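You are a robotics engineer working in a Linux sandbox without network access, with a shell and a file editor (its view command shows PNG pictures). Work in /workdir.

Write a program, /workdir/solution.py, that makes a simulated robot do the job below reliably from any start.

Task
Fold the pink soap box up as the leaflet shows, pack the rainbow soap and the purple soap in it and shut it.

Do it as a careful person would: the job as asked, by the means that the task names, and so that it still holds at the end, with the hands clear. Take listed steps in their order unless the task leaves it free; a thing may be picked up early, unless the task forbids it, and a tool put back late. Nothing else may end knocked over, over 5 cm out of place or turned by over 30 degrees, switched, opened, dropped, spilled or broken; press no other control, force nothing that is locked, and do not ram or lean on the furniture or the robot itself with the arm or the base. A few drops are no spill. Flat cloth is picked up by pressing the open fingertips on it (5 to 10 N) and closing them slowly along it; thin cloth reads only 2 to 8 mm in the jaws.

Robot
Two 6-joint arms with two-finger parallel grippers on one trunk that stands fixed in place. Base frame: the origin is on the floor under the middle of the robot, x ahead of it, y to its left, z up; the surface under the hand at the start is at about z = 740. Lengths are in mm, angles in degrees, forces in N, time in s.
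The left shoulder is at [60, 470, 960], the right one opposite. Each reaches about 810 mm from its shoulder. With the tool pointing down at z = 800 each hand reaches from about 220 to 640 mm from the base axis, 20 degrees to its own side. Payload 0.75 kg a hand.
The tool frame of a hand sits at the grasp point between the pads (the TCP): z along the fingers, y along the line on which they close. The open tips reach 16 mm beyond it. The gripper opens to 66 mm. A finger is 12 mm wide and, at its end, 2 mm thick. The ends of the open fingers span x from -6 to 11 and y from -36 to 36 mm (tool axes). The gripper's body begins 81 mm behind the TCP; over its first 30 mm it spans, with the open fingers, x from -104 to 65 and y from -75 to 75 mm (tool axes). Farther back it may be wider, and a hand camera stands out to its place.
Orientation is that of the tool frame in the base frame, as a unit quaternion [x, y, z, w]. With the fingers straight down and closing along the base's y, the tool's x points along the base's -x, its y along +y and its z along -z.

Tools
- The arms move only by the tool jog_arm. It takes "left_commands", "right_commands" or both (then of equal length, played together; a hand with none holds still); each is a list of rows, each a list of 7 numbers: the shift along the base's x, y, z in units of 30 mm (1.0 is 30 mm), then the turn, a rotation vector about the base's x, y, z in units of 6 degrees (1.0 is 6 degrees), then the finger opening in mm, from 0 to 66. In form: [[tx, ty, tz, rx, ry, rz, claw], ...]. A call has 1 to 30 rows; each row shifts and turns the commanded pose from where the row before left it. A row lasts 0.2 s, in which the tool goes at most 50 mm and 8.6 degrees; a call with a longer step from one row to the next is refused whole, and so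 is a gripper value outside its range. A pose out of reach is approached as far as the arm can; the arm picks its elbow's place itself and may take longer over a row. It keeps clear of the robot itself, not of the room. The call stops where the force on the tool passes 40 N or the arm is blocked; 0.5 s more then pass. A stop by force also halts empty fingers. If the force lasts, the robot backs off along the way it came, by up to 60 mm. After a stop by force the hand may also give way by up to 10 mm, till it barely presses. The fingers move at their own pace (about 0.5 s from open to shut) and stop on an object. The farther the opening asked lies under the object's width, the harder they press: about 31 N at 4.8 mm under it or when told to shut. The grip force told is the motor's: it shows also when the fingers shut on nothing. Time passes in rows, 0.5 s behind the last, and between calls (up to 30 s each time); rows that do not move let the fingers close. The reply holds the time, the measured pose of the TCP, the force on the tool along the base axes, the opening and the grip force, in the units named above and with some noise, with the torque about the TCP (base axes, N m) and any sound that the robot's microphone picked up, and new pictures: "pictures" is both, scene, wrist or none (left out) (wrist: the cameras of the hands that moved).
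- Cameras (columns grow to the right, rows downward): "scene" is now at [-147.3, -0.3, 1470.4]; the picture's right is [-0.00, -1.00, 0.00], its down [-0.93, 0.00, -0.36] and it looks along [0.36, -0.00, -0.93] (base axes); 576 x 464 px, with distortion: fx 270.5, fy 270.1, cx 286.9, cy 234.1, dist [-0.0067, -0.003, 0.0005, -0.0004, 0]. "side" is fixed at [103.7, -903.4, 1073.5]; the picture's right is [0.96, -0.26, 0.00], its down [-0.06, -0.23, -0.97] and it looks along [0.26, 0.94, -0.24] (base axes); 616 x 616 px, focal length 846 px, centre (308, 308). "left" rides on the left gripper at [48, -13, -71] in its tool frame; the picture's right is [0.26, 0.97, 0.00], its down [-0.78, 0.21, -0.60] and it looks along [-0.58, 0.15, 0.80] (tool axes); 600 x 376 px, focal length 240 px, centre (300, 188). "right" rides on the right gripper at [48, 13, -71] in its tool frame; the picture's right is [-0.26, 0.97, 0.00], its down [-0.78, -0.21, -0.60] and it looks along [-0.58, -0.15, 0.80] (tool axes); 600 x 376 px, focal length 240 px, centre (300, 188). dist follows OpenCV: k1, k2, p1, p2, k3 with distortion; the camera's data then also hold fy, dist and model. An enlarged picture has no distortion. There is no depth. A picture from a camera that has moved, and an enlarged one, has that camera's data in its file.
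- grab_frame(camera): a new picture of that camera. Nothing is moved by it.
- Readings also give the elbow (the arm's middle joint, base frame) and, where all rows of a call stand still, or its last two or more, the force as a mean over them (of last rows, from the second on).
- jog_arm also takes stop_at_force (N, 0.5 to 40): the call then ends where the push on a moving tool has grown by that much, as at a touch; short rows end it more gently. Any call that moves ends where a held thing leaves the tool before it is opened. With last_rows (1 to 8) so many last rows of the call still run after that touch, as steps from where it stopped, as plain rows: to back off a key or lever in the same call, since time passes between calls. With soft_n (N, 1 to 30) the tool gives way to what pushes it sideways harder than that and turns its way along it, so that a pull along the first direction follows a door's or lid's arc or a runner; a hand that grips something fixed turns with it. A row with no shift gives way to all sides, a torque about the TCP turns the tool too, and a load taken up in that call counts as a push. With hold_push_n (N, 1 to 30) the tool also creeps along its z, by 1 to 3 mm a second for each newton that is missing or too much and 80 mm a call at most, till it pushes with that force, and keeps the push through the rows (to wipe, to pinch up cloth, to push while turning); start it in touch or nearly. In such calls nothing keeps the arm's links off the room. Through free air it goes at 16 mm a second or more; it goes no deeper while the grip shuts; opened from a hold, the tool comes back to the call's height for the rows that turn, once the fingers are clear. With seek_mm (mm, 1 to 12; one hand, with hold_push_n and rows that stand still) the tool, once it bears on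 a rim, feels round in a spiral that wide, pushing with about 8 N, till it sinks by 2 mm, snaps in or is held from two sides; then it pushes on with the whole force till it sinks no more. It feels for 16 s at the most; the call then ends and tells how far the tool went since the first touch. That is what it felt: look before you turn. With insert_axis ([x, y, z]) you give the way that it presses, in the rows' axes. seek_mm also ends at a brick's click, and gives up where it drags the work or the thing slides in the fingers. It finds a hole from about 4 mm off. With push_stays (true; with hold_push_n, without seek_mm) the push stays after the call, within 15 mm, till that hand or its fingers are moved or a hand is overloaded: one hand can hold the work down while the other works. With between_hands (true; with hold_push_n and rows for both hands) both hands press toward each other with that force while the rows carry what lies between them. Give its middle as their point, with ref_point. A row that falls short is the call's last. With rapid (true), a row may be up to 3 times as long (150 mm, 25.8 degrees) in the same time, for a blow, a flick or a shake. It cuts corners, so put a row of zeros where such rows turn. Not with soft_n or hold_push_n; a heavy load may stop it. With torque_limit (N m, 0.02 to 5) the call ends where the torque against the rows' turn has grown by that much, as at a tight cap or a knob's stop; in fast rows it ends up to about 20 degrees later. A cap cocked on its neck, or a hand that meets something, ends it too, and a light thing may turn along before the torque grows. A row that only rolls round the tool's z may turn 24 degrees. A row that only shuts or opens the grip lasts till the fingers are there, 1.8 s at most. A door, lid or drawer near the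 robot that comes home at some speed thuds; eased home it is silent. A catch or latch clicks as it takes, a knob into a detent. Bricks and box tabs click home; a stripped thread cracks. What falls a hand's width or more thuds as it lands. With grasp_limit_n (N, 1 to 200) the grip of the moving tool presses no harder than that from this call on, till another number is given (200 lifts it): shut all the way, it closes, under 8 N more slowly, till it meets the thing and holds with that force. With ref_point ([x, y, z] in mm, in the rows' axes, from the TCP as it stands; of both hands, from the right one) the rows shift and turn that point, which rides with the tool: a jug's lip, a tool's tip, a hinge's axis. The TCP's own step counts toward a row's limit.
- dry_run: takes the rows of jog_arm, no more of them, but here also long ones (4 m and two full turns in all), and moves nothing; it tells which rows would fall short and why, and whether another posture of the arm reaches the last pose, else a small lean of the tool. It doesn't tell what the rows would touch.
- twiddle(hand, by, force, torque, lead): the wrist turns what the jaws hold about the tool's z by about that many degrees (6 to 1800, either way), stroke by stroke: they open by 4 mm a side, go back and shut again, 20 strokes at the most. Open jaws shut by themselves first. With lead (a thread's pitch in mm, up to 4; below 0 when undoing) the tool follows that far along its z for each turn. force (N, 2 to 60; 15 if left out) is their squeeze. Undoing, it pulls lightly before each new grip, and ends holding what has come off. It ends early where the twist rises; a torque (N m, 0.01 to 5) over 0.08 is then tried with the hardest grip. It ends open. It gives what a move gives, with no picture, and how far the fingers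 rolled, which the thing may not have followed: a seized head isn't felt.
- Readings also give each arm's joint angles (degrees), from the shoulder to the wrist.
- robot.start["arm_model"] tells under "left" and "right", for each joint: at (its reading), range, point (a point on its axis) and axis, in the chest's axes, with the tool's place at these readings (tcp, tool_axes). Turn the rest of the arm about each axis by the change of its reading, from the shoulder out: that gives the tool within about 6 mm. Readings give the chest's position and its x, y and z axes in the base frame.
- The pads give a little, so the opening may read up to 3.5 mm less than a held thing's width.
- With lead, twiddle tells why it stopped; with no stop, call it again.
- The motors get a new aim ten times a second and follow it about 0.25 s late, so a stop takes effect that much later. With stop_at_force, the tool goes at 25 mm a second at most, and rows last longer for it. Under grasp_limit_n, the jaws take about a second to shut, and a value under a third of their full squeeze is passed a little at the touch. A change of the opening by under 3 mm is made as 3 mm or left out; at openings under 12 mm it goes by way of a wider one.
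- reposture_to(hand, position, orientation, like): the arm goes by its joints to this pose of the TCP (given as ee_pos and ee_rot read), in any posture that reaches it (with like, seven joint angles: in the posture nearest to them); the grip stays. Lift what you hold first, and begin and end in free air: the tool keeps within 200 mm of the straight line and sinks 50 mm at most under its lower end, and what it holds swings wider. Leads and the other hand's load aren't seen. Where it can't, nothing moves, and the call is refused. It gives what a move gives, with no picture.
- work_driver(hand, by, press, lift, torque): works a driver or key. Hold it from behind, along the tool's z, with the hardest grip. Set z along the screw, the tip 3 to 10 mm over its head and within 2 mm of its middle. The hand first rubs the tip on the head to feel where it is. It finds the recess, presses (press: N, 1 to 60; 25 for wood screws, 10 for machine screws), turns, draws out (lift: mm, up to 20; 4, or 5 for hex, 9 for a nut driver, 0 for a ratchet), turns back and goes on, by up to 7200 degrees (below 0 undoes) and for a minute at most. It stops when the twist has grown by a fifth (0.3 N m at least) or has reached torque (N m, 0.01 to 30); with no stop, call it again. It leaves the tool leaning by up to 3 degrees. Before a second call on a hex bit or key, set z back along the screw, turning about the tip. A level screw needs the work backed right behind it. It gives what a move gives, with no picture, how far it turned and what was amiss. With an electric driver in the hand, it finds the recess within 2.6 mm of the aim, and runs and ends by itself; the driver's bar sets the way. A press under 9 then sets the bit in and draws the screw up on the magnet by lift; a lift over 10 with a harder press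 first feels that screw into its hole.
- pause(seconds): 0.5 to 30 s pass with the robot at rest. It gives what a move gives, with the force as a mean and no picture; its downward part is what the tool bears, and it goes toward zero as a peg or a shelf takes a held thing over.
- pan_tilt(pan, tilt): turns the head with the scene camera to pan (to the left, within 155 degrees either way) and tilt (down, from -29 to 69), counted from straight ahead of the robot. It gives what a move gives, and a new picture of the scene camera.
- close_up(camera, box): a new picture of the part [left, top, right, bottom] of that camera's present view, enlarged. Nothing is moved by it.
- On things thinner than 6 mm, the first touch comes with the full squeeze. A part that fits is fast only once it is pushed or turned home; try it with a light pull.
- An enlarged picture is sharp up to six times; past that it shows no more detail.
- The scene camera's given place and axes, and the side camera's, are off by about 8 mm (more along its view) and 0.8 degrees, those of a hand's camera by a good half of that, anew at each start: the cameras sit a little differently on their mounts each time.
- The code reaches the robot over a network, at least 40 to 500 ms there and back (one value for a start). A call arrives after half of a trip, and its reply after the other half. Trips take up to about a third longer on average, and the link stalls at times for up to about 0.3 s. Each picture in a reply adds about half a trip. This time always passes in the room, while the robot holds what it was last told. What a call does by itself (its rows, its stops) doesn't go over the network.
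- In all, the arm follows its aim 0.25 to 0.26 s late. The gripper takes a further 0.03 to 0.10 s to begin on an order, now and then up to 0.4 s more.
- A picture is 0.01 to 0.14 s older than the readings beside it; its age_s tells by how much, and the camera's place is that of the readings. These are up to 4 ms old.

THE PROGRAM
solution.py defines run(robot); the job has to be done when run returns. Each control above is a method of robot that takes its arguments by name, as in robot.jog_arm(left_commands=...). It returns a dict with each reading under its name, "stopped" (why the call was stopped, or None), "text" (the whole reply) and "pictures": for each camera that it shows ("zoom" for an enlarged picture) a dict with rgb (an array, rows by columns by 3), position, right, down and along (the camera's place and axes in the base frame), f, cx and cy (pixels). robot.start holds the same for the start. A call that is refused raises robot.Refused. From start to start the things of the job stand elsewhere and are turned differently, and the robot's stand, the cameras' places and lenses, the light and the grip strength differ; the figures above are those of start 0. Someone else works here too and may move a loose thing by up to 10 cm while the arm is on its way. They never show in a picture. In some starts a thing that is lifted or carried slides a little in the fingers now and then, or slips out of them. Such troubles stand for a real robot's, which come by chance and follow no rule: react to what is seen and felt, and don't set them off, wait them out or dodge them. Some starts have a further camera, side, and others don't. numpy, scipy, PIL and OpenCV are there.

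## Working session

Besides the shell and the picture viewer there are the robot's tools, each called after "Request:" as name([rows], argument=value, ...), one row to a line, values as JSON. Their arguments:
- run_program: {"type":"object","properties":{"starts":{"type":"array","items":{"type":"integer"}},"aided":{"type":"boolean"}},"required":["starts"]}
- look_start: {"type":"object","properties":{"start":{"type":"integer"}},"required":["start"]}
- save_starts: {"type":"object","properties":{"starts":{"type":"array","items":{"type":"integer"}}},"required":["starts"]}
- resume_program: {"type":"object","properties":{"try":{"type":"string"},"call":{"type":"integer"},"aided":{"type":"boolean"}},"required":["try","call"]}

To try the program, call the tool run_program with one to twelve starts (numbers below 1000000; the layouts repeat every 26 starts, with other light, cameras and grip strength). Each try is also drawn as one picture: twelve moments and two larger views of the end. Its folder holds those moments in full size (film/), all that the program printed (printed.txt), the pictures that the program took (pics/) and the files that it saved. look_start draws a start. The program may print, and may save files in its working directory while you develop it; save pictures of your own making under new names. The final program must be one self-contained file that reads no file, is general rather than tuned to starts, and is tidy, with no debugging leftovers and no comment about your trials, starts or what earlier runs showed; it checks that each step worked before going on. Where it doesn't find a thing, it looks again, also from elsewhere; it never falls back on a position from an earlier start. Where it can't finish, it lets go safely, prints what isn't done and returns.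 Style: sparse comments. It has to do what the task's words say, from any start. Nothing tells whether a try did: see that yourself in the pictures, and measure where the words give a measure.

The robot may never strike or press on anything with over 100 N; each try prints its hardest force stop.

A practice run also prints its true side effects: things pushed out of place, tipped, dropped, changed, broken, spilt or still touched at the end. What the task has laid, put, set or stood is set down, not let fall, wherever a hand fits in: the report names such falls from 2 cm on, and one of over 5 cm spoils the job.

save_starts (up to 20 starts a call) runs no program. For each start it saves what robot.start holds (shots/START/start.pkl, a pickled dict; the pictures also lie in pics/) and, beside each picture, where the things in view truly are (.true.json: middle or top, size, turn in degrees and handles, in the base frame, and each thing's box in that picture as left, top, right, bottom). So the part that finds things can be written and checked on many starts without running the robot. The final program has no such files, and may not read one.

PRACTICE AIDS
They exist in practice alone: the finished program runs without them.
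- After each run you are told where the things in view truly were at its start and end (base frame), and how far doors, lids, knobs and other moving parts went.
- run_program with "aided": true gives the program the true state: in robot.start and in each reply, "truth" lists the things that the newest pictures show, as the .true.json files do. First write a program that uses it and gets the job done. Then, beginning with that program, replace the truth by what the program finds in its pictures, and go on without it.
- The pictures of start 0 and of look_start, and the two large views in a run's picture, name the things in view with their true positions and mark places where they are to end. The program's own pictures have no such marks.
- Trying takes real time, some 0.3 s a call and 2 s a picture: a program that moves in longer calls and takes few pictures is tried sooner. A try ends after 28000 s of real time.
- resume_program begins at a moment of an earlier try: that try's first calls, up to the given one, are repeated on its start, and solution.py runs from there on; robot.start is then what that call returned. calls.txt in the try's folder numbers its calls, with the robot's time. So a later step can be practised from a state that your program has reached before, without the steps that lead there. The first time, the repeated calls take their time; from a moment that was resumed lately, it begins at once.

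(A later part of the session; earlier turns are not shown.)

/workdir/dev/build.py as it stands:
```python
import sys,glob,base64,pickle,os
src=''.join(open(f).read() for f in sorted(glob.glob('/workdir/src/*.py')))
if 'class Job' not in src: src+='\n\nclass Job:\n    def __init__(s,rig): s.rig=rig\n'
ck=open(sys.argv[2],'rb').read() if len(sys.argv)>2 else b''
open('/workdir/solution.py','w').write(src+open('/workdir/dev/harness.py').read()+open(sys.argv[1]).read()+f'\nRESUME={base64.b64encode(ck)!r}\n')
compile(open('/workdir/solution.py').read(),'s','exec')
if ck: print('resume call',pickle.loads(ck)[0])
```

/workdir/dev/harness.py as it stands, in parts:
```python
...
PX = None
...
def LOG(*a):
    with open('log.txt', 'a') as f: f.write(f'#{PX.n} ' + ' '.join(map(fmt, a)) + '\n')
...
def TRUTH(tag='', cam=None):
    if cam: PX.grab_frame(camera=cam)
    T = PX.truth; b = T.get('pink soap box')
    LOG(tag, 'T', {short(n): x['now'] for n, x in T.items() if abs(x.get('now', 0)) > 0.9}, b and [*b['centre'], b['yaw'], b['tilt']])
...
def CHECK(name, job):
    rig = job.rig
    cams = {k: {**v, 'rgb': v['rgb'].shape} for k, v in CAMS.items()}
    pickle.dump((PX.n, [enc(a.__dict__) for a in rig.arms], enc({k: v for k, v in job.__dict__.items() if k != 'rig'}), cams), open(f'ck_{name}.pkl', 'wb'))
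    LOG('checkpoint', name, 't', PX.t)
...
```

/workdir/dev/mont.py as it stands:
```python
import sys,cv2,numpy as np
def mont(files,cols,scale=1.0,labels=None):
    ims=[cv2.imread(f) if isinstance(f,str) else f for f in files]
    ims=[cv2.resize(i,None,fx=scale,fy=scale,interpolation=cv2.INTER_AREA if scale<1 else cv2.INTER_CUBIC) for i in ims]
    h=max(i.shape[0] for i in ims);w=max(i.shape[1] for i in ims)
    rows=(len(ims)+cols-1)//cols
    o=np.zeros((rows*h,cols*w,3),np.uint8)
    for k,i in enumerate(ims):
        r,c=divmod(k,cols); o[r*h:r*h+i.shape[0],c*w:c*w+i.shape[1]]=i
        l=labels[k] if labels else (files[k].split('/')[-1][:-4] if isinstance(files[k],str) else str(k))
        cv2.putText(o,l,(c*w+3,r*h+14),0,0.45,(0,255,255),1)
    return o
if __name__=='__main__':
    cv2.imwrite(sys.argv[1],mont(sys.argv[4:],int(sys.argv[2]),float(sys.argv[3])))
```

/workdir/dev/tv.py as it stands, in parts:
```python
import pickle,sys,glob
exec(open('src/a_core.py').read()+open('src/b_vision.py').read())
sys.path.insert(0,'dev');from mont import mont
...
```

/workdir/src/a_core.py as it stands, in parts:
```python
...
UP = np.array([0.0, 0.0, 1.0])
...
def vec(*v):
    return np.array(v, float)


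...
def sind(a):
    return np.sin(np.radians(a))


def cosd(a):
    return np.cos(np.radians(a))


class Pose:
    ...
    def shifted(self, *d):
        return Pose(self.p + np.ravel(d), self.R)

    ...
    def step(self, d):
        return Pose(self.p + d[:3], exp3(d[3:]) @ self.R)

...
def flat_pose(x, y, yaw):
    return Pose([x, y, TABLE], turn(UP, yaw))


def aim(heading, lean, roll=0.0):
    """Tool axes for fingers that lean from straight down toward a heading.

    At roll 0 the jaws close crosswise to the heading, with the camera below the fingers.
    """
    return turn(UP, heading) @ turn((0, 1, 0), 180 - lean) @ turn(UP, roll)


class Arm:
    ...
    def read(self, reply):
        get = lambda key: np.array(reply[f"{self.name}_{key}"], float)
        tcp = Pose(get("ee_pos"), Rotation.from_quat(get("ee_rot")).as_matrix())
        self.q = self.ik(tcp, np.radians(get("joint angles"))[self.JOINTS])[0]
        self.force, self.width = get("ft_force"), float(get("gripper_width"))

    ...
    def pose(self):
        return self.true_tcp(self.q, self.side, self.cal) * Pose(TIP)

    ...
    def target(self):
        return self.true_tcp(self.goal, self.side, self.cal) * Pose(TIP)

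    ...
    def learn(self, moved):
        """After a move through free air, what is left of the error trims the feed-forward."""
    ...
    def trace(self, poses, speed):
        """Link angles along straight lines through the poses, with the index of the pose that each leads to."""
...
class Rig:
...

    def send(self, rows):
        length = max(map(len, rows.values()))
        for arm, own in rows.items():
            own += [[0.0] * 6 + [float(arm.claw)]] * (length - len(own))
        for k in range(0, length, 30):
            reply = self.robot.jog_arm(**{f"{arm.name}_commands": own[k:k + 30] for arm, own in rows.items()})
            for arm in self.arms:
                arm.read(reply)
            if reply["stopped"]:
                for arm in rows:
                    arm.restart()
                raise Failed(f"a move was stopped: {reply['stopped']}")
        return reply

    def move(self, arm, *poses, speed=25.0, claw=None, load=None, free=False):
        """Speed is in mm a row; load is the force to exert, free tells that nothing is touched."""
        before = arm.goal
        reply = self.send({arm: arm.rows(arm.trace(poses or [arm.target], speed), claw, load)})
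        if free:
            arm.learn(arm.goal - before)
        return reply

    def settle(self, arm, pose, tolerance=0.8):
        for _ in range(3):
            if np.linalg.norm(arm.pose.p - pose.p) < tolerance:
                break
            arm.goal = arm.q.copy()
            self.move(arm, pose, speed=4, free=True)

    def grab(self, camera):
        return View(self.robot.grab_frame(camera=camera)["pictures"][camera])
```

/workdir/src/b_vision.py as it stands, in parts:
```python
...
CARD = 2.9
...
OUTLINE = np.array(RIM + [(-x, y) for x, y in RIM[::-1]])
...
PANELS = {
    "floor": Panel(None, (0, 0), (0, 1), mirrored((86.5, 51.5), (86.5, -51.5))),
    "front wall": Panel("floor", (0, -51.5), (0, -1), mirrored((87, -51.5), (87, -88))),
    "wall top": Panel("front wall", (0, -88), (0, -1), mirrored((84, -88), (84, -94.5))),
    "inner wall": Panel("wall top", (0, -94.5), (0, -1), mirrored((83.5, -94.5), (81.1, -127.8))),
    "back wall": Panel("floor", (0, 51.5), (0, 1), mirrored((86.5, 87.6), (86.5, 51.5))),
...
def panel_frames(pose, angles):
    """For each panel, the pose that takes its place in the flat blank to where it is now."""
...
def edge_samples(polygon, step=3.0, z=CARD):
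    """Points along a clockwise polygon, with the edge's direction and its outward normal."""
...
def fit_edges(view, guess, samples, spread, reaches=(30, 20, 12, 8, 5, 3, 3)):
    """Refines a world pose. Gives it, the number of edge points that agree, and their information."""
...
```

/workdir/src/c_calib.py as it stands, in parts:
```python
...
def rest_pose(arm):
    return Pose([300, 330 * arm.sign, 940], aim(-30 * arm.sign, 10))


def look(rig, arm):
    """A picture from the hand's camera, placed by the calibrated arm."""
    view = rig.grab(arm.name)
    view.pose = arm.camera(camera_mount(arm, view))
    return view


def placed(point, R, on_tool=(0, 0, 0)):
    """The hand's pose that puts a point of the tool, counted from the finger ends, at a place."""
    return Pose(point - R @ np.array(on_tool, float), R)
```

```bash
cd /workdir; cat > dev/x4.py <<'E'
def experiment(job):
    rig=job.rig;L,R=rig.arms
    rig.move(R,rest_pose(R),speed=40)
    for p,T in(((300,120,830),aim(-90,20,0)),((300,120,800),aim(-90,20,-60)),((290,120,790),aim(-90,10,-90)),((290,120,790),aim(-90,0,-130))):
        rig.move(L,Pose(p,T),speed=30,free=True);v=rig.grab('left');LOG(v.pose.p,v.pose.R[:,2])
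    T=aim(0,0,-90)
    rig.move(L,Pose((300,120,790),aim(-90,10,-90)),Pose((300,120,790),aim(-90,0,0)),speed=30,free=True)
    for x in(260,240,220,200,180):
        d=Pose((x,120,745),aim(-90,0,0)).p-L.pose.p
        r=PX.dry_run(left_commands=[[*map(float,d/30),0,0,0,66]]);LOG(x,r['text'][:300])
E
python3 dev/build.py dev/x4.py
```

```text
(no output)
```

Request:
run_program(starts=[0,21], aided=true)

```text
start 0: the program ran to its end; ended at 19 s after 15 calls; force stops 0; side effects: none; picture: runs/013_start0/film.png
truly, at the start (base frame, mm): pink soap box middle [259.0, 41.0, 741.0], turned -102.0 degrees; rainbow soap middle [352.0, -259.0, 758.0], turned -169.0 degrees; pink soap box inside top [260.0, 41.0, 743.0], turned -102.0 degrees; purple soap middle [363.0, -354.0, 758.0], turned -176.0 degrees; pink soap box lid middle [390.0, 12.0, 741.0], turned to -0.0 degrees (shut 90.0, open 0.0); pink soap box back wall middle [327.0, 26.0, 741.0], turned to -0.0 degrees (shut 90.0, open 0.0); pink soap box right lid wing middle [371.0, -80.0, 741.0], turned to 0.0 degrees (shut 90.0, open 0.0); pink soap box lid flap middle [448.0, -1.0, 741.0], turned to 0.0 degrees (shut 90.0, open 0.0); pink soap box right back ear middle [303.0, -75.0, 741.0], turned to 0.0 degrees (shut 90.0, open 0.0); pink soap box left lid wing middle [412.0, 104.0, 741.0], turned to 0.0 degrees (shut 90.0, open 0.0); pink soap box left back ear middle [348.0, 128.0, 741.0], turned to 0.0 degrees (shut 90.0, open 0.0); pink soap box right side middle [236.0, -61.0, 741.0], turned to 0.0 degrees (shut 90.0, open 0.0); pink soap box left side middle [281.0, 144.0, 741.0], turned to 0.0 degrees (shut 90.0, open 0.0); pink soap box front wall middle [190.0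, 56.0, 741.0], turned to -0.0 degrees (shut 90.0, open 0.0); pink soap box left front ear middle [212.0, 158.0, 741.0], turned to 0.0 degrees (shut 90.0, open 0.0); soap board middle [358.0, -307.0, 743.0], turned -173.0 degrees
truly, at the end (base frame, mm): pink soap box middle [259.0, 41.0, 741.0], turned -102.0 degrees; rainbow soap middle [352.0, -259.0, 758.0], turned -169.0 degrees; pink soap box inside top [260.0, 41.0, 743.0], turned -102.0 degrees; purple soap middle [363.0, -354.0, 758.0], turned -176.0 degrees; pink soap box left side middle [281.0, 144.0, 741.0], turned to 0.0 degrees (shut 90.0, open 0.0); pink soap box left back ear middle [348.0, 128.0, 741.0], turned to 0.0 degrees (shut 90.0, open 0.0); pink soap box back wall middle [327.0, 26.0, 741.0], turned to -0.0 degrees (shut 90.0, open 0.0); pink soap box left front ear middle [212.0, 158.0, 741.0], turned to 0.0 degrees (shut 90.0, open 0.0); pink soap box left lid wing middle [412.0, 104.0, 741.0], turned to 0.0 degrees (shut 90.0, open 0.0); pink soap box front wall middle [190.0, 56.0, 741.0], turned to -0.0 degrees (shut 90.0, open 0.0); pink soap box lid middle [390.0, 12.0, 741.0], turned to -0.0 degrees (shut 90.0, open 0.0); pink soap box wall top middle [170.0, 61.0, 741.0], turned to -0.0 degrees (shut 90.0, open 0.0); pink soap box lid flap middle [448.0, -1.0, 741.0], turned to 0.0 degrees (shut 90.0, open 0.0); pink soap box right side middle [236.0, -61.0, 741.0], turned to 0.0 degrees (shut 90.0, open 0.0); pink soap box right back ear middle [303.0, -75.0, 741.0], turned to 0.0 degrees (shut 90.0, open 0.0); soap board middle [358.0, -307.0, 743.0], turned -173.0 degrees
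truly, parts that move: pink soap box lid turns from 90 (shut) to 0 (open) degrees: -0 at the start, -0 to -0 on the way, -0 at the end; pink soap box back wall turns from 90 (shut) to 0 (open) degrees: -0 at the start, -0 to -0 on the way, -0 at the end; pink soap box right lid wing turns from 90 (shut) to 0 (open) degrees: 0 at the start, 0 to 0 on the way, 0 at the end; pink soap box lid flap turns from 90 (shut) to 0 (open) degrees: 0 at the start, 0 to 0 on the way, 0 at the end; pink soap box right back ear turns from 90 (shut) to 0 (open) degrees: 0 at the start, 0 to 0 on the way, 0 at the end; pink soap box left lid wing turns from 90 (shut) to 0 (open) degrees: 0 at the start, 0 to 0 on the way, 0 at the end; pink soap box left back ear turns from 90 (shut) to 0 (open) degrees: 0 at the start, 0 to 0 on the way, 0 at the end; pink soap box right side turns from 90 (shut) to 0 (open) degrees: 0 at the start, 0 to 0 on the way, 0 at the end

start 21: the program ran to its end; ended at 20 s after 15 calls; force stops 0; side effects: none; picture: runs/013_start21/film.png
truly, at the start (base frame, mm): pink soap box middle [389.0, 66.0, 741.0], turned -114.0 degrees; rainbow soap middle [428.0, -242.0, 758.0], turned -8.0 degrees; pink soap box inside top [390.0, 65.0, 743.0], turned -114.0 degrees; purple soap middle [447.0, -148.0, 758.0], turned -15.0 degrees; pink soap box inner wall middle [286.0, 112.0, 741.0], turned to -0.0 degrees (shut 90.0, open 0.0); pink soap box wall top middle [305.0, 103.0, 741.0], turned to -0.0 degrees (shut 90.0, open 0.0); soap board middle [437.0, -195.0, 743.0], turned -12.0 degrees; pink soap box front wall middle [325.0, 94.0, 741.0], turned to -0.0 degrees (shut 90.0, open 0.0); pink soap box right front ear middle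 [282.0, -1.0, 741.0], turned to 0.0 degrees (shut 90.0, open 0.0); pink soap box left front ear middle [367.0, 190.0, 741.0], turned to 0.0 degrees (shut 90.0, open 0.0); pink soap box right side middle [346.0, -30.0, 741.0], turned to 0.0 degrees (shut 90.0, open 0.0); pink soap box right back ear middle [409.0, -58.0, 741.0], turned to 0.0 degrees (shut 90.0, open 0.0); pink soap box right lid wing middle [475.0, -76.0, 741.0], turned to 0.0 degrees (shut 90.0, open 0.0); pink soap box left side middle [431.0, 161.0, 741.0], turned to 0.0 degrees (shut 90.0, open 0.0); pink soap box back wall middle [452.0, 37.0, 741.0], turned to -0.0 degrees (shut 90.0, open 0.0); pink soap box left back ear middle [494.0, 133.0, 741.0], turned to 0.0 degrees (shut 90.0, open 0.0)
truly, at the end (base frame, mm): pink soap box middle [389.0, 66.0, 741.0], turned -114.0 degrees; rainbow soap middle [428.0, -242.0, 758.0], turned -8.0 degrees; pink soap box inside top [390.0, 65.0, 743.0], turned -114.0 degrees; purple soap middle [447.0, -148.0, 758.0], turned -15.0 degrees; pink soap box wall top middle [305.0, 103.0, 741.0], turned to -0.0 degrees (shut 90.0, open 0.0); pink soap box inner wall middle [286.0, 112.0, 741.0], turned to -0.0 degrees (shut 90.0, open 0.0); pink soap box front wall middle [325.0, 94.0, 741.0], turned to -0.0 degrees (shut 90.0, open 0.0); pink soap box left front ear middle [367.0, 190.0, 741.0], turned to 0.0 degrees (shut 90.0, open 0.0); pink soap box right front ear middle [282.0, -1.0, 741.0], turned to 0.0 degrees (shut 90.0, open 0.0); pink soap box left side middle [431.0, 161.0, 741.0], turned to 0.0 degrees (shut 90.0, open 0.0); pink soap box right side middle [346.0, -30.0, 741.0], turned to 0.0 degrees (shut 90.0, open 0.0); pink soap box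 back wall middle [452.0, 37.0, 741.0], turned to -0.0 degrees (shut 90.0, open 0.0); pink soap box left back ear middle [494.0, 133.0, 741.0], turned to 0.0 degrees (shut 90.0, open 0.0); pink soap box right back ear middle [409.0, -58.0, 741.0], turned to 0.0 degrees (shut 90.0, open 0.0); pink soap box lid middle [511.0, 11.0, 741.0], turned to -0.0 degrees (shut 90.0, open 0.0); pink soap box left lid wing middle [552.0, 97.0, 741.0], turned to 0.0 degrees (shut 90.0, open 0.0)
truly, parts that move: pink soap box inner wall turns from 90 (shut) to 0 (open) degrees: -0 at the start, -0 to -0 on the way, -0 at the end; pink soap box wall top turns from 90 (shut) to 0 (open) degrees: -0 at the start, -0 to -0 on the way, -0 at the end; pink soap box front wall turns from 90 (shut) to 0 (open) degrees: -0 at the start, -0 to -0 on the way, -0 at the end; pink soap box right front ear turns from 90 (shut) to 0 (open) degrees: 0 at the start, 0 to 0 on the way, 0 at the end; pink soap box left front ear turns from 90 (shut) to 0 (open) degrees: 0 at the start, 0 to 0 on the way, 0 at the end; pink soap box right side turns from 90 (shut) to 0 (open) degrees: 0 at the start, 0 to 0 on the way, 0 at the end; pink soap box right back ear turns from 90 (shut) to 0 (open) degrees: 0 at the start, 0 to 0 on the way, 0 at the end; pink soap box right lid wing turns from 90 (shut) to 0 (open) degrees: 0 at the start, 0 to 0 on the way, 0 at the end
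```

```bash
cd /workdir; cat runs/013_start0/log.txt; python3 dev/mont.py dev/m.png 3 0.85 $(ls runs/013_start0/pics/*_left.png | tail -3) $(ls runs/013_start21/pics/*_left.png | tail -3)
```

```text
#3 [286.3 193.4 889.5] [ 0.2 -0.8 -0.6]
#5 [254.6 163.1 875.2] [ 0.6 -0.4 -0.7]
#7 [244.5 121.9 877.1] [ 0.6  0.  -0.8]
#9 [264.   81.5 875.7] [ 0.3  0.5 -0.8]
#11 260 every row is in reach
#12 240 every row is in reach
#13 220 left hand would fall short: row 1 (row 1: the arm would meet the robot's body; short by 20.0 mm and 0.0 degrees; no clear posture reaches the last pose from here; it does with the tool turned by [0.0, 30.0, 0.0] degrees about the base axes)
#14 200 left hand would fall short: row 1 (row 1: the arm would meet the robot's body; short by 40.0 mm and 0.0 degrees; no clear posture reaches the last pose from here)
#15 180 left hand would fall short: row 1 (row 1: the arm would meet the robot's body; short by 60.0 mm and 0.0 degrees; no clear posture reaches the last pose from here)
```

View /workdir/dev/m.png

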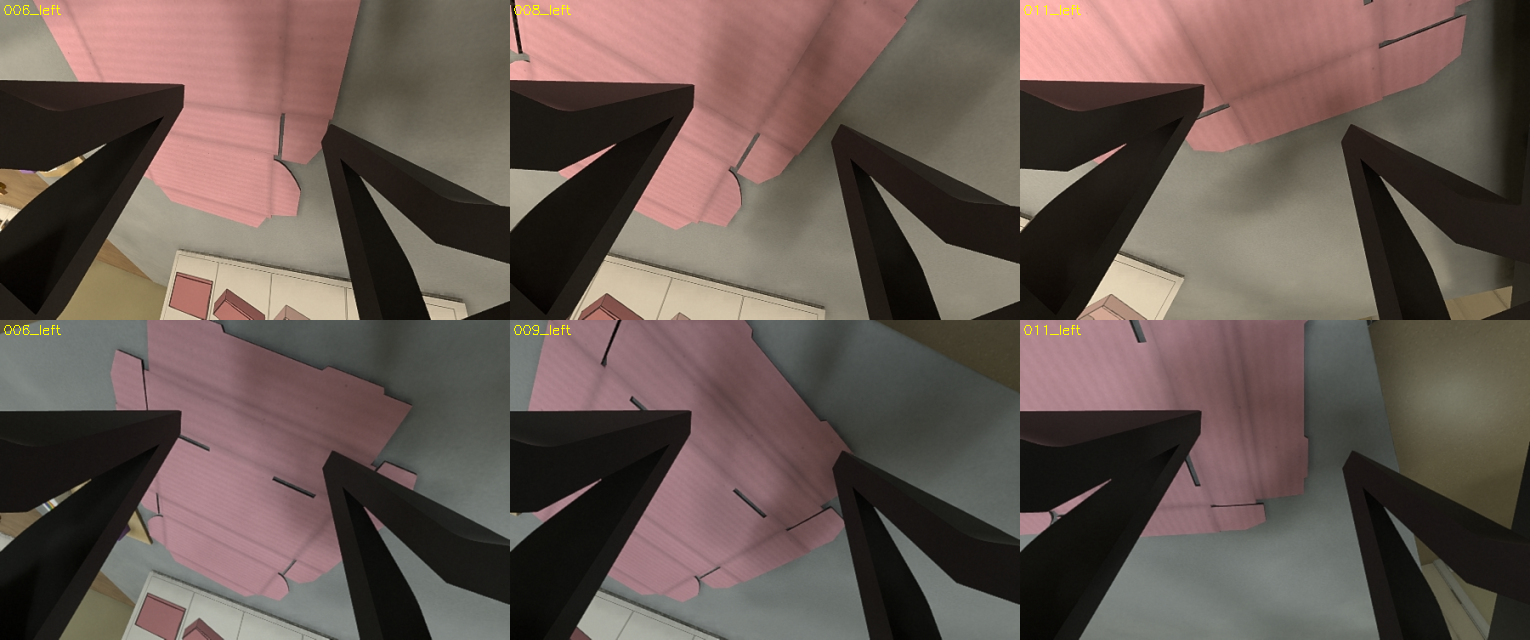

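```bash
cd /workdir; python3 - <<'E'
s=open('src/a_core.py').read()
s=s.replace('''    def settle(self, arm''','''    def move_both(self, left, right, speed=25.0, claw=None, load=None, free=False):
        """Both hands pass the poses of their equally long lists in step."""
        before, rows = [arm.goal for arm in self.arms], {arm: [] for arm in self.arms}
        for poses in zip(left, right):
            for arm, pose in zip(self.arms, poses):
                rows[arm] += arm.rows(arm.trace([pose], speed), claw, load)
            self.pad(rows)
        self.send(rows)
        for arm, goal in zip(self.arms if free else [], before):
            arm.learn(arm.goal - goal)

    def settle(self, arm''')
s=s.replace('''    def send(self, rows):
        length = max(map(len, rows.values()))
        for arm, own in rows.items():
            own += [[0.0] * 6 + [float(arm.claw)]] * (length - len(own))
        for k in range(0, length, 30):''','''    @staticmethod
    def pad(rows):
        length = max(map(len, rows.values()))
        for arm, own in rows.items():
            own += [[0.0] * 6 + [float(arm.claw)]] * (length - len(own))
        return length

    def send(self, rows):
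        for k in range(0, self.pad(rows), 30):''')
open('src/a_core.py','w').write(s)
E
cat > src/e_job.py <<'E'


def heading_of(direction):
    return np.degrees(np.arctan2(direction[1], direction[0]))


def inside(points, polygon):
    contour = np.asarray(polygon, np.float32)[:, :2].copy()
    return np.array([cv2.pointPolygonTest(contour, (float(x), float(y)), True) for x, y in np.asarray(points)[:, :2]])


class Crease:
    """Where to put one finger's end to fold a panel up from a flat one. Places are (outward, up) from the crease."""

    def __init__(self, box, name, along, lean, roll, opening, length=None):
        panel = PANELS[name]
        self.out, self.lean, self.opening = box.R @ panel.out, lean, opening
        self.origin = box((panel.crease + along * np.abs(panel.axis)) * (1, 1, 0))
        self.length = length or panel.length
        self.R = aim(heading_of(-self.out), lean, roll)
        self.finger = vec(0, np.sign(self.R[:, 1] @ self.out) * opening / 2, 0)

    def vector(self, u, z):
        return u * self.out + z * UP

    def pose(self, u, z):
        return placed(self.origin + self.vector(u, z), self.R, self.finger)

    def place(self, arm):
        d = arm.pose(self.finger) - self.origin
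        return vec(d @ self.out, d[2])

    def touching(self, angle, z):
        """How far out the finger's end is, at height z, when the finger bears on the panel's outside."""
        half, s, c = CARD / 2, sind(angle), cosd(angle)
        on_edge = self.length * c + half * s - (half + self.length * s - half * c - z) * np.tan(np.radians(self.lean + 4.5))
        return max(on_edge, ((z - half) * c + half) / s)


class Job:
    def __init__(self, rig):
        self.rig, self.left, self.right = rig, rig.left, rig.right
        self.angles = {}

    def relocate(self, arm):
        flat = [name for name, frame in panel_frames(Pose((0, 0, 0)), self.angles).items() if frame.R[2, 2] > 0.999]
        samples = edge_samples(OUTLINE)
        samples = samples[np.max([inside(samples[:, 0], PANELS[name].corners) for name in flat], 0) > -1]
        pose, count, _ = fit_edges(look(self.rig, arm), self.box, samples, vec(15, 15, 1.5, 0.4, 0.4, 5))
        self.box = flat_pose(*pose.p[:2], pose.yaw)
        LOG("box", arm.name, self.box.p, self.box.yaw, count)  #DEV

    def drag(self, poses):
        """Both hands press on the flat blank, far apart, and slide it through the poses."""
        rig, middle = self.rig, poses[len(poses) // 2]
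        spots = np.array([(x, y, CARD) for x in range(-110, 111, 5) for y in range(-115, 200, 5)])
        spots = spots[inside(spots, OUTLINE) > 12]
        offset = middle(spots) - middle((0, 30, 0))
        paths = []
        for arm in rig.arms:
            spot = spots[np.argmax(np.minimum(arm.sign * offset[:, 1], 115) - 2 * np.abs(offset[:, 0]))]
            R = aim(-90 * arm.sign, 22)
            paths.append([Pose(pose(spot) + (0, 0, 2), R) for pose in [self.box, *poses]])
        lifted = lambda index, z: [[path[index].shifted(0, 0, z)] for path in paths]
        rig.move_both(*lifted(0, 25), speed=35, claw=0, free=True)
        rig.move_both(*lifted(0, 0), speed=6)
        rig.move_both(*lifted(0, 0), load=-8 * UP)
        rig.move_both(*[path[1:] for path in paths], speed=10)
        rig.move_both(*lifted(-1, 60), speed=15, load=np.zeros(3))
        self.box = poses[-1]

    def hold(self, arm, point, R, force):
        pose = Pose(self.box(point) + 5 * abs(R[2, 0]) * UP, R)
        self.rig.move(arm, pose.shifted(0, 0, 60), pose.shifted(0, 0, 15), speed=30, claw=0, free=True)
        self.rig.move(arm, pose, speed=4)
        self.rig.move(arm, pose, pose, pose, load=-force * UP)

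    def let_go(self, arm, rise=60):
        pose = arm.target
        rows = arm.rows(arm.trace([pose] * 3, 5), None, np.zeros(3))
        self.rig.send({arm: rows + arm.rows(arm.trace([pose.shifted(0, 0, 8), pose.shifted(0, 0, rise)], 20), None, None)})

    def pry(self, arm, crease, push, path):
        """Lifts a flat panel by friction on its cut edge, far enough for the crease to take a set."""
        rig, low = self.rig, 2 * sind(crease.lean)
        rig.move(arm, crease.pose(crease.length + 4, 8), speed=10, claw=crease.opening, free=True)
        rig.move(arm, crease.pose(crease.length + 4, low), speed=3, load=-5 * UP)
        rig.move(arm, crease.pose(crease.length, low), speed=2, load=crease.vector(-push, -5))
        LOG("in", crease.place(arm), arm.force)  #DEV
        rows = []
        for u, z, force in path:
            rows += arm.rows(arm.trace([crease.pose(u, low + z)], 10), None, crease.vector(*force))
        rig.send({arm: rows})
        LOG("up", crease.place(arm), (u, z), arm.force); TRUTH("pry", arm.name)  #DEV
        rig.move(arm, crease.pose(u + 10, z + 3), crease.pose(crease.length + 12, z), speed=8, load=np.zeros(3))

    def overfold(self, arm, crease, start, angle, force):
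        rig, high = self.rig, 0.6 * crease.length
        height = lambda a: np.clip(crease.length * sind(min(a, 90)) - 9, 3, high)
        rig.move(arm, crease.pose(crease.length + 10, 12), crease.pose(crease.length + 6, height(start)), speed=8,
                 claw=crease.opening)
        rows = []
        for a in np.linspace(start, angle, 14):
            pose = crease.pose(crease.touching(a, height(a)), height(a))
            rows += arm.rows(arm.trace([pose], 6), None, crease.vector(-force * min(1, (a - start) / 30), 0))
        rig.send({arm: rows})
        u, z = crease.place(arm)
        LOG("over", angle, (u, z), (crease.touching(angle, high), high), "geo", np.degrees(np.arctan2(z - 1.5, u)) + np.degrees(1.5 / np.hypot(u, z)), arm.force); TRUTH("over", arm.name)  #DEV
        rig.move(arm, crease.pose(25, high), speed=8, load=np.zeros(3))


def arc(length, top, push, lift=1.5):
    return [(length * cosd(a), length * sind(a), (-push * cosd(a) - lift * sind(a), lift * cosd(a) - push * sind(a)))
            for a in np.arange(5, top + 1, 5)]
E
cat > dev/x5.py <<'E'
def experiment(job):
    rig=job.rig;L,R=rig.arms
    job.drag([flat_pose(335,60,-88),flat_pose(350,70,-90)]);TRUTH('drag','left');job.relocate(L)
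    job.drag([flat_pose(350,70,-90+a) for a in range(10,61,10)]);TRUTH('drag','left');job.relocate(L)
    job.drag([flat_pose(350,70,-30-a) for a in range(10,61,10)]);TRUTH('drag','left');job.relocate(L)
    CHECK('posed',job)
    job.hold(R,(45,0,CARD),aim(90,42),20)
    c=lambda lean,w:Crease(job.box,'left side',0,lean,-90,w)
    rig.move(L,c(10,66).pose(45,60),claw=66,free=True);job.relocate(L);TRUTH('held')
    job.pry(L,c(10,30),11,arc(36.2,55,11));TRUTH('rest','left')
    for a in(100,115,125):
        job.overfold(L,c(20,30),20 if a==100 else 60,a,4);TRUTH('rest','left')
    rig.move(L,L.target.shifted(0,0,50));job.relocate(L);PX.grab_frame(camera='side')
    CHECK('side',job)
E
python3 dev/build.py dev/x5.py runs/008_start9/ck_cal.pkl
```

```text
resume call 33
```

Request:
resume_program(try="runs/008_start9", call=33, aided=true)

```text
start 9: the program ran to its end; ended at 129 s after 51 calls; force stops 0; side effects: soap box is still touched; picture: runs/014_start9/film.png
truly, at the start (base frame, mm): pink soap box middle [322.0, 53.0, 741.0], turned -87.0 degrees; rainbow soap middle [406.0, -261.0, 758.0], turned -165.0 degrees; pink soap box inside top [323.0, 53.0, 743.0], turned -87.0 degrees; purple soap middle [424.0, -355.0, 758.0], turned -172.0 degrees; soap board middle [415.0, -308.0, 743.0], turned -169.0 degrees; pink soap box right front ear middle [256.0, -54.0, 741.0], turned to 0.0 degrees (shut 90.0, open 0.0); pink soap box front wall middle [252.0, 50.0, 741.0], turned to -0.0 degrees (shut 90.0, open 0.0); pink soap box right side middle [326.0, -52.0, 741.0], turned to 0.0 degrees (shut 90.0, open 0.0); pink soap box wall top middle [231.0, 49.0, 741.0], turned to -0.0 degrees (shut 90.0, open 0.0); pink soap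 box inner wall middle [210.0, 48.0, 741.0], turned to -0.0 degrees (shut 90.0, open 0.0); pink soap box right back ear middle [395.0, -48.0, 741.0], turned to 0.0 degrees (shut 90.0, open 0.0); pink soap box back wall middle [391.0, 56.0, 741.0], turned to -0.0 degrees (shut 90.0, open 0.0); pink soap box left front ear middle [247.0, 154.0, 741.0], turned to 0.0 degrees (shut 90.0, open 0.0); pink soap box left side middle [317.0, 158.0, 741.0], turned to 0.0 degrees (shut 90.0, open 0.0); pink soap box right lid wing middle [462.0, -36.0, 741.0], turned to 0.0 degrees (shut 90.0, open 0.0); pink soap box lid middle [456.0, 59.0, 741.0], turned to -0.0 degrees (shut 90.0, open 0.0)
truly, at the end (base frame, mm): pink soap box middle [358.0, 67.0, 741.0], turned -79.0 degrees; rainbow soap middle [406.0, -261.0, 758.0], turned -165.0 degrees; pink soap box inside top [360.0, 67.0, 743.0], turned -79.0 degrees; purple soap middle [424.0, -355.0, 758.0], turned -172.0 degrees; pink soap box right side middle [378.0, -36.0, 741.0], turned to 0.1 degrees (shut 90.0, open 0.0); pink soap box left side middle [341.0, 160.0, 758.0], turned to 63.9 degrees (shut 90.0, open 0.0); pink soap box right back ear middle [445.0, -23.0, 742.0], turned to 0.3 degrees (shut 90.0, open 0.0); pink soap box back wall middle [427.0, 80.0, 741.0], turned to 0.1 degrees (shut 90.0, open 0.0); pink soap box front wall middle [290.0, 54.0, 742.0], turned to 0.2 degrees (shut 90.0, open 0.0); pink soap box right front ear middle [309.0, -49.0, 742.0], turned to 0.1 degrees (shut 90.0, open 0.0); pink soap box left back ear middle [409.0, 172.0, 757.0], turned to 0.2 degrees (shut 90.0, open 0.0); pink soap box left front ear middle [272.0, 147.0, 758.0], turned to 0.2 degrees (shut 90.0, open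 0.0); pink soap box wall top middle [269.0, 50.0, 742.0], turned to -0.0 degrees (shut 90.0, open 0.0); pink soap box inner wall middle [248.0, 46.0, 742.0], turned to -0.0 degrees (shut 90.0, open 0.0); pink soap box right lid wing middle [510.0, -1.0, 742.0], turned to 0.1 degrees (shut 90.0, open 0.0); pink soap box lid middle [490.0, 92.0, 742.0], turned to -0.0 degrees (shut 90.0, open 0.0)
truly, parts that move: pink soap box right front ear turns from 90 (shut) to 0 (open) degrees: 0 at the start, 0 to 0.1 on the way, 0.1 at the end; pink soap box front wall turns from 90 (shut) to 0 (open) degrees: -0 at the start, -0 to 0.3 on the way, 0.2 at the end; pink soap box right side turns from 90 (shut) to 0 (open) degrees: 0 at the start, -0.1 to 0.1 on the way, 0.1 at the end; pink soap box wall top turns from 90 (shut) to 0 (open) degrees: -0 at the start, -0 to -0 on the way, -0 at the end; pink soap box inner wall turns from 90 (shut) to 0 (open) degrees: -0 at the start, -0 to -0 on the way, -0 at the end; pink soap box right back ear turns from 90 (shut) to 0 (open) degrees: 0 at the start, 0 to 0.3 on the way, 0.3 at the end; pink soap box back wall turns from 90 (shut) to 0 (open) degrees: -0 at the start, -0.1 to 0.1 on the way, 0.1 at the end; pink soap box left front ear turns from 90 (shut) to 0 (open) degrees: 0 at the start, 0 to 0.2 on the way, 0.2 at the end
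```

```bash
cd /workdir; cat > dev/last.sh <<'E'
d=$(ls -d /workdir/runs/* | tail -1); echo $d; cat $d/log.txt
E
sh dev/last.sh
```

```text
/workdir/runs/014_start9
#39 drag T {} [339.0 68.0 742.0 -88.0 0]
#40 box left [340.6  65.  740. ] -89.1 146
#46 drag T {} [354.0 80.0 742.0 -39.0 0]
#47 box left [356.5  77.4 740. ] -39.5 138
#53 drag T {} [357.0 68.0 742.0 -79.0 0]
#54 box left [358.9  64.8 740. ] -79.5 117
#54 checkpoint posed t 84.9
#59 box left [359.4  65.6 740. ] -79.7 135
#59 held T {} [357.0 68.0 741.0 -79.0 0]
#62 in [34.5 -1.1] [-11.1  18.7   8.1]
#63 up [14.4 28.7] [20.8 29.7] [-3.2  1.7 -3.9]
#64 pry T {LS:9.8} [358.0 67.0 741.0 -79.0 0]
#66 rest T {LS:9.8} [358.0 67.0 741.0 -79.0 0]
#68 over 100 [-4.4 23.3] [-2.1 21.7] geo 105.1 [-5.   7.6  2.6]
#69 over T {LS:101.4} [358.0 67.0 741.0 -79.0 0]
#71 rest T {LS:50.2} [358.0 67.0 741.0 -79.0 0]
#73 over 115 [-9.2 21.5] [-7.9 21.7] geo 118.4 [-5.5  8.5  1.1]
#74 over T {LS:113.1} [358.0 67.0 741.0 -79.0 0]
#76 rest T {LS:57.6} [358.0 67.0 741.0 -79.0 0]
#78 over 125 [-14.7 22.5] [-12.4 21.7] geo 128.2 [-5.2  7.8  1.5]
#79 over T {LS:124.2} [358.0 67.0 741.0 -79.0 0]
#81 rest T {LS:63.9} [358.0 67.0 741.0 -79.0 0]
#83 box left [361.1  64.5 740. ] -80.0 85
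#84 checkpoint side t 128.7
```

```bash
cd /workdir; cat > dev/x6.py <<'E'
def experiment(job):
    rig=job.rig;L,R=rig.arms
    c=Crease(job.box,'left side',0,20,-90,20)
    at=lambda a,r=24:c.pose(r*cosd(a)+1.5*sind(a),1.5+r*sind(a)-1.5*cosd(a))
    rig.move(L,c.pose(35,50),c.pose(30,22),claw=20,speed=10)
    for top,wait in((124,20),(150,0),(165,0),(178,0),(185,10)):
        rig.move(L,*[at(a) for a in np.linspace(80,top,8)],speed=6,load=c.vector(-3*sind(top),3*cosd(top)))
        TRUTH(f'over {top}','left');LOG(c.place(L),L.force)
        if wait:PX.pause(seconds=wait);TRUTH('held','left')
        rig.move(L,*[at(a) for a in np.linspace(top,90,5)],c.pose(25,22),speed=10,load=np.zeros(3));TRUTH('rest','left')
    PX.pause(seconds=20);TRUTH('later','left')
    rig.move(L,L.target.shifted(0,0,50));PX.grab_frame(camera='side')
    CHECK('side',job)
E
python3 dev/build.py dev/x6.py runs/014_start9/ck_side.pkl
```

```text
resume call 84
```

Request:
resume_program(try="runs/014_start9", call=84, aided=true)

```text
start 9: the program ran to its end; ended at 172 s after 16 calls; force stops 1, the hardest at 40 N; side effects: soap box is still touched; soap box left side is still touched; picture: runs/015_start9/film.png
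truly, at the start (base frame, mm): pink soap box middle [322.0, 53.0, 741.0], turned -87.0 degrees; rainbow soap middle [406.0, -261.0, 758.0], turned -165.0 degrees; pink soap box inside top [323.0, 53.0, 743.0], turned -87.0 degrees; purple soap middle [424.0, -355.0, 758.0], turned -172.0 degrees; soap board middle [415.0, -308.0, 743.0], turned -169.0 degrees; pink soap box right front ear middle [256.0, -54.0, 741.0], turned to 0.0 degrees (shut 90.0, open 0.0); pink soap box front wall middle [252.0, 50.0, 741.0], turned to -0.0 degrees (shut 90.0, open 0.0); pink soap box right side middle [326.0, -52.0, 741.0], turned to 0.0 degrees (shut 90.0, open 0.0); pink soap box wall top middle [231.0, 49.0, 741.0], turned to -0.0 degrees (shut 90.0, open 0.0); pink soap box inner wall middle [210.0, 48.0, 741.0], turned to -0.0 degrees (shut 90.0, open 0.0); pink soap box right back ear middle [395.0, -48.0, 741.0], turned to 0.0 degrees (shut 90.0, open 0.0); pink soap box back wall middle [391.0, 56.0, 741.0], turned to -0.0 degrees (shut 90.0, open 0.0); pink soap box left front ear middle [247.0, 154.0, 741.0], turned to 0.0 degrees (shut 90.0, open 0.0); pink soap box left side middle [317.0, 158.0, 741.0], turned to 0.0 degrees (shut 90.0, open 0.0); pink soap box right lid wing middle [462.0, -36.0, 741.0], turned to 0.0 degrees (shut 90.0, open 0.0); pink soap box lid middle [456.0, 59.0, 741.0], turned to -0.0 degrees (shut 90.0, open 0.0)
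truly, at the end (base frame, mm): pink soap box middle [359.0, 66.0, 741.0], turned -80.0 degrees; rainbow soap middle [406.0, -261.0, 758.0], turned -165.0 degrees; pink soap box inside top [361.0, 66.0, 743.0], turned -80.0 degrees; purple soap middle [424.0, -355.0, 758.0], turned -172.0 degrees; pink soap box left side middle [346.0, 136.0, 751.0], turned to 148.9 degrees (shut 90.0, open 0.0); pink soap box right side middle [378.0, -37.0, 742.0], turned to 0.2 degrees (shut 90.0, open 0.0); pink soap box left back ear middle [408.0, 154.0, 762.0], turned to -39.0 degrees (shut 90.0, open 0.0); pink soap box left front ear middle [281.0, 131.0, 763.0], turned to -39.1 degrees (shut 90.0, open 0.0); pink soap box back wall middle [428.0, 79.0, 742.0], turned to 0.2 degrees (shut 90.0, open 0.0); pink soap box right back ear middle [446.0, -24.0, 742.0], turned to 0.3 degrees (shut 90.0, open 0.0); pink soap box front wall middle [291.0, 53.0, 742.0], turned to 0.2 degrees (shut 90.0, open 0.0); pink soap box right front ear middle [309.0, -49.0, 742.0], turned to 0.1 degrees (shut 90.0, open 0.0); pink soap box wall top middle [270.0, 49.0, 742.0], turned to -0.0 degrees (shut 90.0, open 0.0); pink soap box inner wall middle [249.0, 46.0, 742.0], turned to -0.0 degrees (shut 90.0, open 0.0); pink soap box left lid wing middle [476.0, 184.0, 742.0], turned to 0.0 degrees (shut 90.0, open 0.0); pink soap box right lid wing middle [511.0, -2.0, 742.0], turned to 0.1 degrees (shut 90.0, open 0.0)
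truly, parts that move: pink soap box right front ear turns from 90 (shut) to 0 (open) degrees: 0 at the start, 0 to 0.1 on the way, 0.1 at the end; pink soap box front wall turns from 90 (shut) to 0 (open) degrees: -0 at the start, -0 to 0.3 on the way, 0.2 at the end; pink soap box right side turns from 90 (shut) to 0 (open) degrees: 0 at the start, -0.1 to 0.2 on the way, 0.2 at the end; pink soap box wall top turns from 90 (shut) to 0 (open) degrees: -0 at the start, -0 to -0 on the way, -0 at the end; pink soap box inner wall turns from 90 (shut) to 0 (open) degrees: -0 at the start, -0 to -0 on the way, -0 at the end; pink soap box right back ear turns from 90 (shut) to 0 (open) degrees: 0 at the start, 0 to 0.3 on the way, 0.3 at the end; pink soap box back wall turns from 90 (shut) to 0 (open) degrees: -0 at the start, -0.1 to 0.2 on the way, 0.2 at the end; pink soap box left front ear turns from 90 (shut) to 0 (open) degrees: 0 at the start, -39.1 to 0.2 on the way, -39.1 at the end
EXC
```

```bash
cd /workdir; sh dev/last.sh
```

```text
/workdir/runs/015_start9
#87 over 124 T {LS:124.7} [358.0 67.0 741.0 -79.0 0]
#87 [-12.4  20.5] [-5.4  7.6  2.8]
#89 held T {LS:129.5} [358.0 67.0 741.0 -79.0 0]
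#91 rest T {LS:73.4} [358.0 67.0 741.0 -79.0 0]
#93 over 150 T {LS:141.1 LBE:-11.3 LFE:-11.4} [359.0 67.0 741.0 -79.0 0]
#93 [-18.   15.9] [-11.1  16.6  13.8]
#95 rest T {LS:73.5 LBE:-4.9 LFE:-5.0} [359.0 67.0 741.0 -79.0 0]
#97 over 165 T {LS:145.8 LBE:-23.4 LFE:-23.4} [359.0 67.0 741.0 -79.0 0]
#97 [-19.6  14.5] [-12.3  18.   22.6]
#99 rest T {LS:72.9 LBE:-15.0 LFE:-15.0} [359.0 66.0 741.0 -79.0 0]
#100 Traceback (most recent call last):
  File "solution.py", line 740, in run
    experiment(job)
    ~~~~~~~~~~^^^^^
  File "solution.py", line 749, in experiment
    rig.move(L,*[at(a) for a in np.linspace(80,top,8)],speed=6,load=c.vector(-3*sind(top),3*cosd(top)))
    ~~~~~~~~^^^^^^^^^^^^^^^^^^^^^^^^^^^^^^^^^^^^^^^^^^^^^^^^^^^^^^^^^^^^^^^^^^^^^^^^^^^^^^^^^^^^^^^^^^^
  File "solution.py", line 278, in move
    reply = self.send({arm: arm.rows(arm.trace(poses or [arm.target], speed), claw, load)})
  File "solution.py", line 272, in send
    raise Failed(f"a move was stopped: {reply['stopped']}")
<run_path>.Failed: a move was stopped: stopped in row 12 (left hand): the force on the tool passed its limit at 40 N (the readings are from after the stop); the commanded pose is now the measured one
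```

```bash
cd /workdir; cat > dev/x6.py <<'E'
def experiment(job):
    rig=job.rig;L,R=rig.arms
    job.hold(R,(30,135,CARD),aim(85,42),20)
    C=lambda lean,w:Crease(job.box,'left lid wing',3,lean,-90,w)
    rig.move(L,C(10,66).pose(45,60),claw=66,free=True);job.relocate(L);TRUTH('held')
    job.pry(L,C(10,30),12,arc(28.1,55,12,1));TRUTH('rest','left')
    job.overfold(L,C(20,20),15,90,3);TRUTH('rest','left')
    c=C(20,20)
    at=lambda a,r=20:c.pose(r*cosd(a)+1.5*sind(a),1.5+r*sind(a)-1.5*cosd(a))
    for top,wait in((90,30),(130,0),(130,0),(130,30),(150,0),(172,0),(172,30)):
        rig.move(L,*[at(a) for a in np.linspace(70,top,6)],speed=8,load=c.vector(-3*sind(top),3*cosd(top)))
        TRUTH(f'over {top}','left');LOG(c.place(L),L.force)
        if wait:PX.pause(seconds=wait);TRUTH('held','left')
        rig.move(L,*[at(a) for a in np.linspace(top,80,5)],c.pose(25,16),speed=10,load=np.zeros(3));TRUTH('rest','left')
        if wait:PX.pause(seconds=20);TRUTH('later','left')
E
python3 dev/build.py dev/x6.py runs/014_start9/ck_posed.pkl
```

```text
resume call 54
```

Request:
resume_program(try="runs/014_start9", call=54, aided=true)

```text
start 9: the program ran to its end; ended at 302 s after 57 calls; force stops 0; side effects: soap box lid is still touched; picture: runs/016_start9/film.png
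truly, at the start (base frame, mm): pink soap box middle [322.0, 53.0, 741.0], turned -87.0 degrees; rainbow soap middle [406.0, -261.0, 758.0], turned -165.0 degrees; pink soap box inside top [323.0, 53.0, 743.0], turned -87.0 degrees; purple soap middle [424.0, -355.0, 758.0], turned -172.0 degrees; soap board middle [415.0, -308.0, 743.0], turned -169.0 degrees; pink soap box right front ear middle [256.0, -54.0, 741.0], turned to 0.0 degrees (shut 90.0, open 0.0); pink soap box front wall middle [252.0, 50.0, 741.0], turned to -0.0 degrees (shut 90.0, open 0.0); pink soap box right side middle [326.0, -52.0, 741.0], turned to 0.0 degrees (shut 90.0, open 0.0); pink soap box wall top middle [231.0, 49.0, 741.0], turned to -0.0 degrees (shut 90.0, open 0.0); pink soap box inner wall middle [210.0, 48.0, 741.0], turned to -0.0 degrees (shut 90.0, open 0.0); pink soap box right back ear middle [395.0, -48.0, 741.0], turned to 0.0 degrees (shut 90.0, open 0.0); pink soap box back wall middle [391.0, 56.0, 741.0], turned to -0.0 degrees (shut 90.0, open 0.0); pink soap box left front ear middle [247.0, 154.0, 741.0], turned to 0.0 degrees (shut 90.0, open 0.0); pink soap box left side middle [317.0, 158.0, 741.0], turned to 0.0 degrees (shut 90.0, open 0.0); pink soap box right lid wing middle [462.0, -36.0, 741.0], turned to 0.0 degrees (shut 90.0, open 0.0); pink soap box lid middle [456.0, 59.0, 741.0], turned to -0.0 degrees (shut 90.0, open 0.0)
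truly, at the end (base frame, mm): pink soap box middle [357.0, 66.0, 742.0], turned -80.0 degrees; rainbow soap middle [406.0, -261.0, 758.0], turned -165.0 degrees; pink soap box inside top [359.0, 66.0, 743.0], turned -80.0 degrees; purple soap middle [424.0, -355.0, 758.0], turned -172.0 degrees; pink soap box left lid wing middle [475.0, 183.0, 742.0], turned to 4.2 degrees (shut 90.0, open 0.0); pink soap box lid middle [489.0, 90.0, 741.0], turned to 0.1 degrees (shut 90.0, open 0.0); pink soap box right lid wing middle [508.0, -3.0, 741.0], turned to 0.3 degrees (shut 90.0, open 0.0); pink soap box lid flap middle [548.0, 100.0, 741.0], turned to 0.2 degrees (shut 90.0, open 0.0); pink soap box back wall middle [426.0, 78.0, 741.0], turned to -0.1 degrees (shut 90.0, open 0.0); pink soap box left back ear middle [406.0, 181.0, 742.0], turned to 0.0 degrees (shut 90.0, open 0.0); pink soap box right back ear middle [444.0, -24.0, 742.0], turned to 0.2 degrees (shut 90.0, open 0.0); pink soap box left side middle [339.0, 169.0, 742.0], turned to -0.0 degrees (shut 90.0, open 0.0); pink soap box right side middle [376.0, -37.0, 741.0], turned to 0.0 degrees (shut 90.0, open 0.0); pink soap box front wall middle [288.0, 53.0, 742.0], turned to 0.2 degrees (shut 90.0, open 0.0); pink soap box right front ear middle [307.0, -49.0, 742.0], turned to 0.1 degrees (shut 90.0, open 0.0); pink soap box left front ear middle [269.0, 156.0, 742.0], turned to 0.2 degrees (shut 90.0, open 0.0)
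truly, parts that move: pink soap box right front ear turns from 90 (shut) to 0 (open) degrees: 0 at the start, 0 to 0.1 on the way, 0.1 at the end; pink soap box front wall turns from 90 (shut) to 0 (open) degrees: -0 at the start, -0 to 0.3 on the way, 0.2 at the end; pink soap box right side turns from 90 (shut) to 0 (open) degrees: 0 at the start, -0.1 to 0 on the way, 0 at the end; pink soap box wall top turns from 90 (shut) to 0 (open) degrees: -0 at the start, -0 to -0 on the way, -0 at the end; pink soap box inner wall turns from 90 (shut) to 0 (open) degrees: -0 at the start, -0 to -0 on the way, -0 at the end; pink soap box right back ear turns from 90 (shut) to 0 (open) degrees: 0 at the start, 0 to 0.3 on the way, 0.2 at the end; pink soap box back wall turns from 90 (shut) to 0 (open) degrees: -0 at the start, -0.1 to 0.1 on the way, -0.1 at the end; pink soap box left front ear turns from 90 (shut) to 0 (open) degrees: 0 at the start, 0 to 0.2 on the way, 0.2 at the end
```

```bash
cd /workdir; sh dev/last.sh
```

```text
/workdir/runs/016_start9
#59 box left [359.8  65.1 740. ] -79.4 72
#59 held T {} [356.0 68.0 742.0 -79.0 0]
#62 in [25.7 -2.1] [-10.6  17.4   5.4]
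#63 up [ 5.3 22.2] [16.1 23.0] [-6.2  4.4  1.6]
#64 pry T {LLW:4.5} [358.0 66.0 742.0 -80.0 0]
#66 rest T {LLW:4.5} [358.0 66.0 742.0 -80.0 0]
#68 over 90 [-4.6 19.1] [1.5 16.9] geo 109.0 [-6.5  3.7  1.9]
#69 over T {LLW:3.9} [358.0 66.0 742.0 -80.0 0]
#71 rest T {LLW:3.9} [358.0 66.0 742.0 -80.0 0]
#73 over 90 T {LLW:3.9} [358.0 66.0 742.0 -80.0 0]
#73 [-4.1 23.3] [-6.9  4.5  1.7]
#75 held T {LLW:3.9} [358.0 66.0 742.0 -80.0 0]
#77 rest T {LLW:4.0} [358.0 66.0 742.0 -80.0 0]
#79 later T {LLW:4.0} [358.0 66.0 742.0 -80.0 0]
#81 over 130 T {LLW:4.0} [358.0 66.0 742.0 -80.0 0]
#81 [-15.   15.9] [-6.5  4.2  1.5]
#83 rest T {LLW:4.0} [358.0 66.0 742.0 -80.0 0]
#85 over 130 T {LLW:4.0} [358.0 66.0 742.0 -80.0 0]
#85 [-14.9  16.2] [-6.9  4.7  0.9]
#87 rest T {LLW:4.0} [358.0 66.0 742.0 -80.0 0]
#89 over 130 T {LLW:4.0} [358.0 66.0 742.0 -80.0 0]
#89 [-15.1  15.9] [-6.3  4.8  1.7]
#91 held T {LLW:4.0} [357.0 66.0 742.0 -80.0 0]
#93 rest T {LLW:4.0} [357.0 66.0 742.0 -80.0 0]
#95 later T {LLW:4.1} [357.0 66.0 742.0 -80.0 0]
#97 over 150 T {LLW:4.1} [357.0 66.0 742.0 -80.0 0]
#97 [-18.6   9.3] [-6.7  3.5  1.3]
#99 rest T {LLW:4.1} [357.0 66.0 742.0 -80.0 0]
#101 over 172 T {LLW:4.1} [357.0 66.0 742.0 -80.0 0]
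#101 [-19.6   1.1] [-7.7  4.5  3.2]
#103 rest T {LLW:4.1} [357.0 66.0 742.0 -80.0 0]
#105 over 172 T {LLW:4.1} [357.0 66.0 742.0 -80.0 0]
#105 [-19.9   1.3] [-6.5  4.8  2.8]
#107 held T {LLW:4.1} [357.0 66.0 742.0 -80.0 0]
#109 rest T {LLW:4.1} [357.0 66.0 742.0 -80.0 0]
#111 later T {LLW:4.2} [357.0 66.0 742.0 -80.0 0]
```

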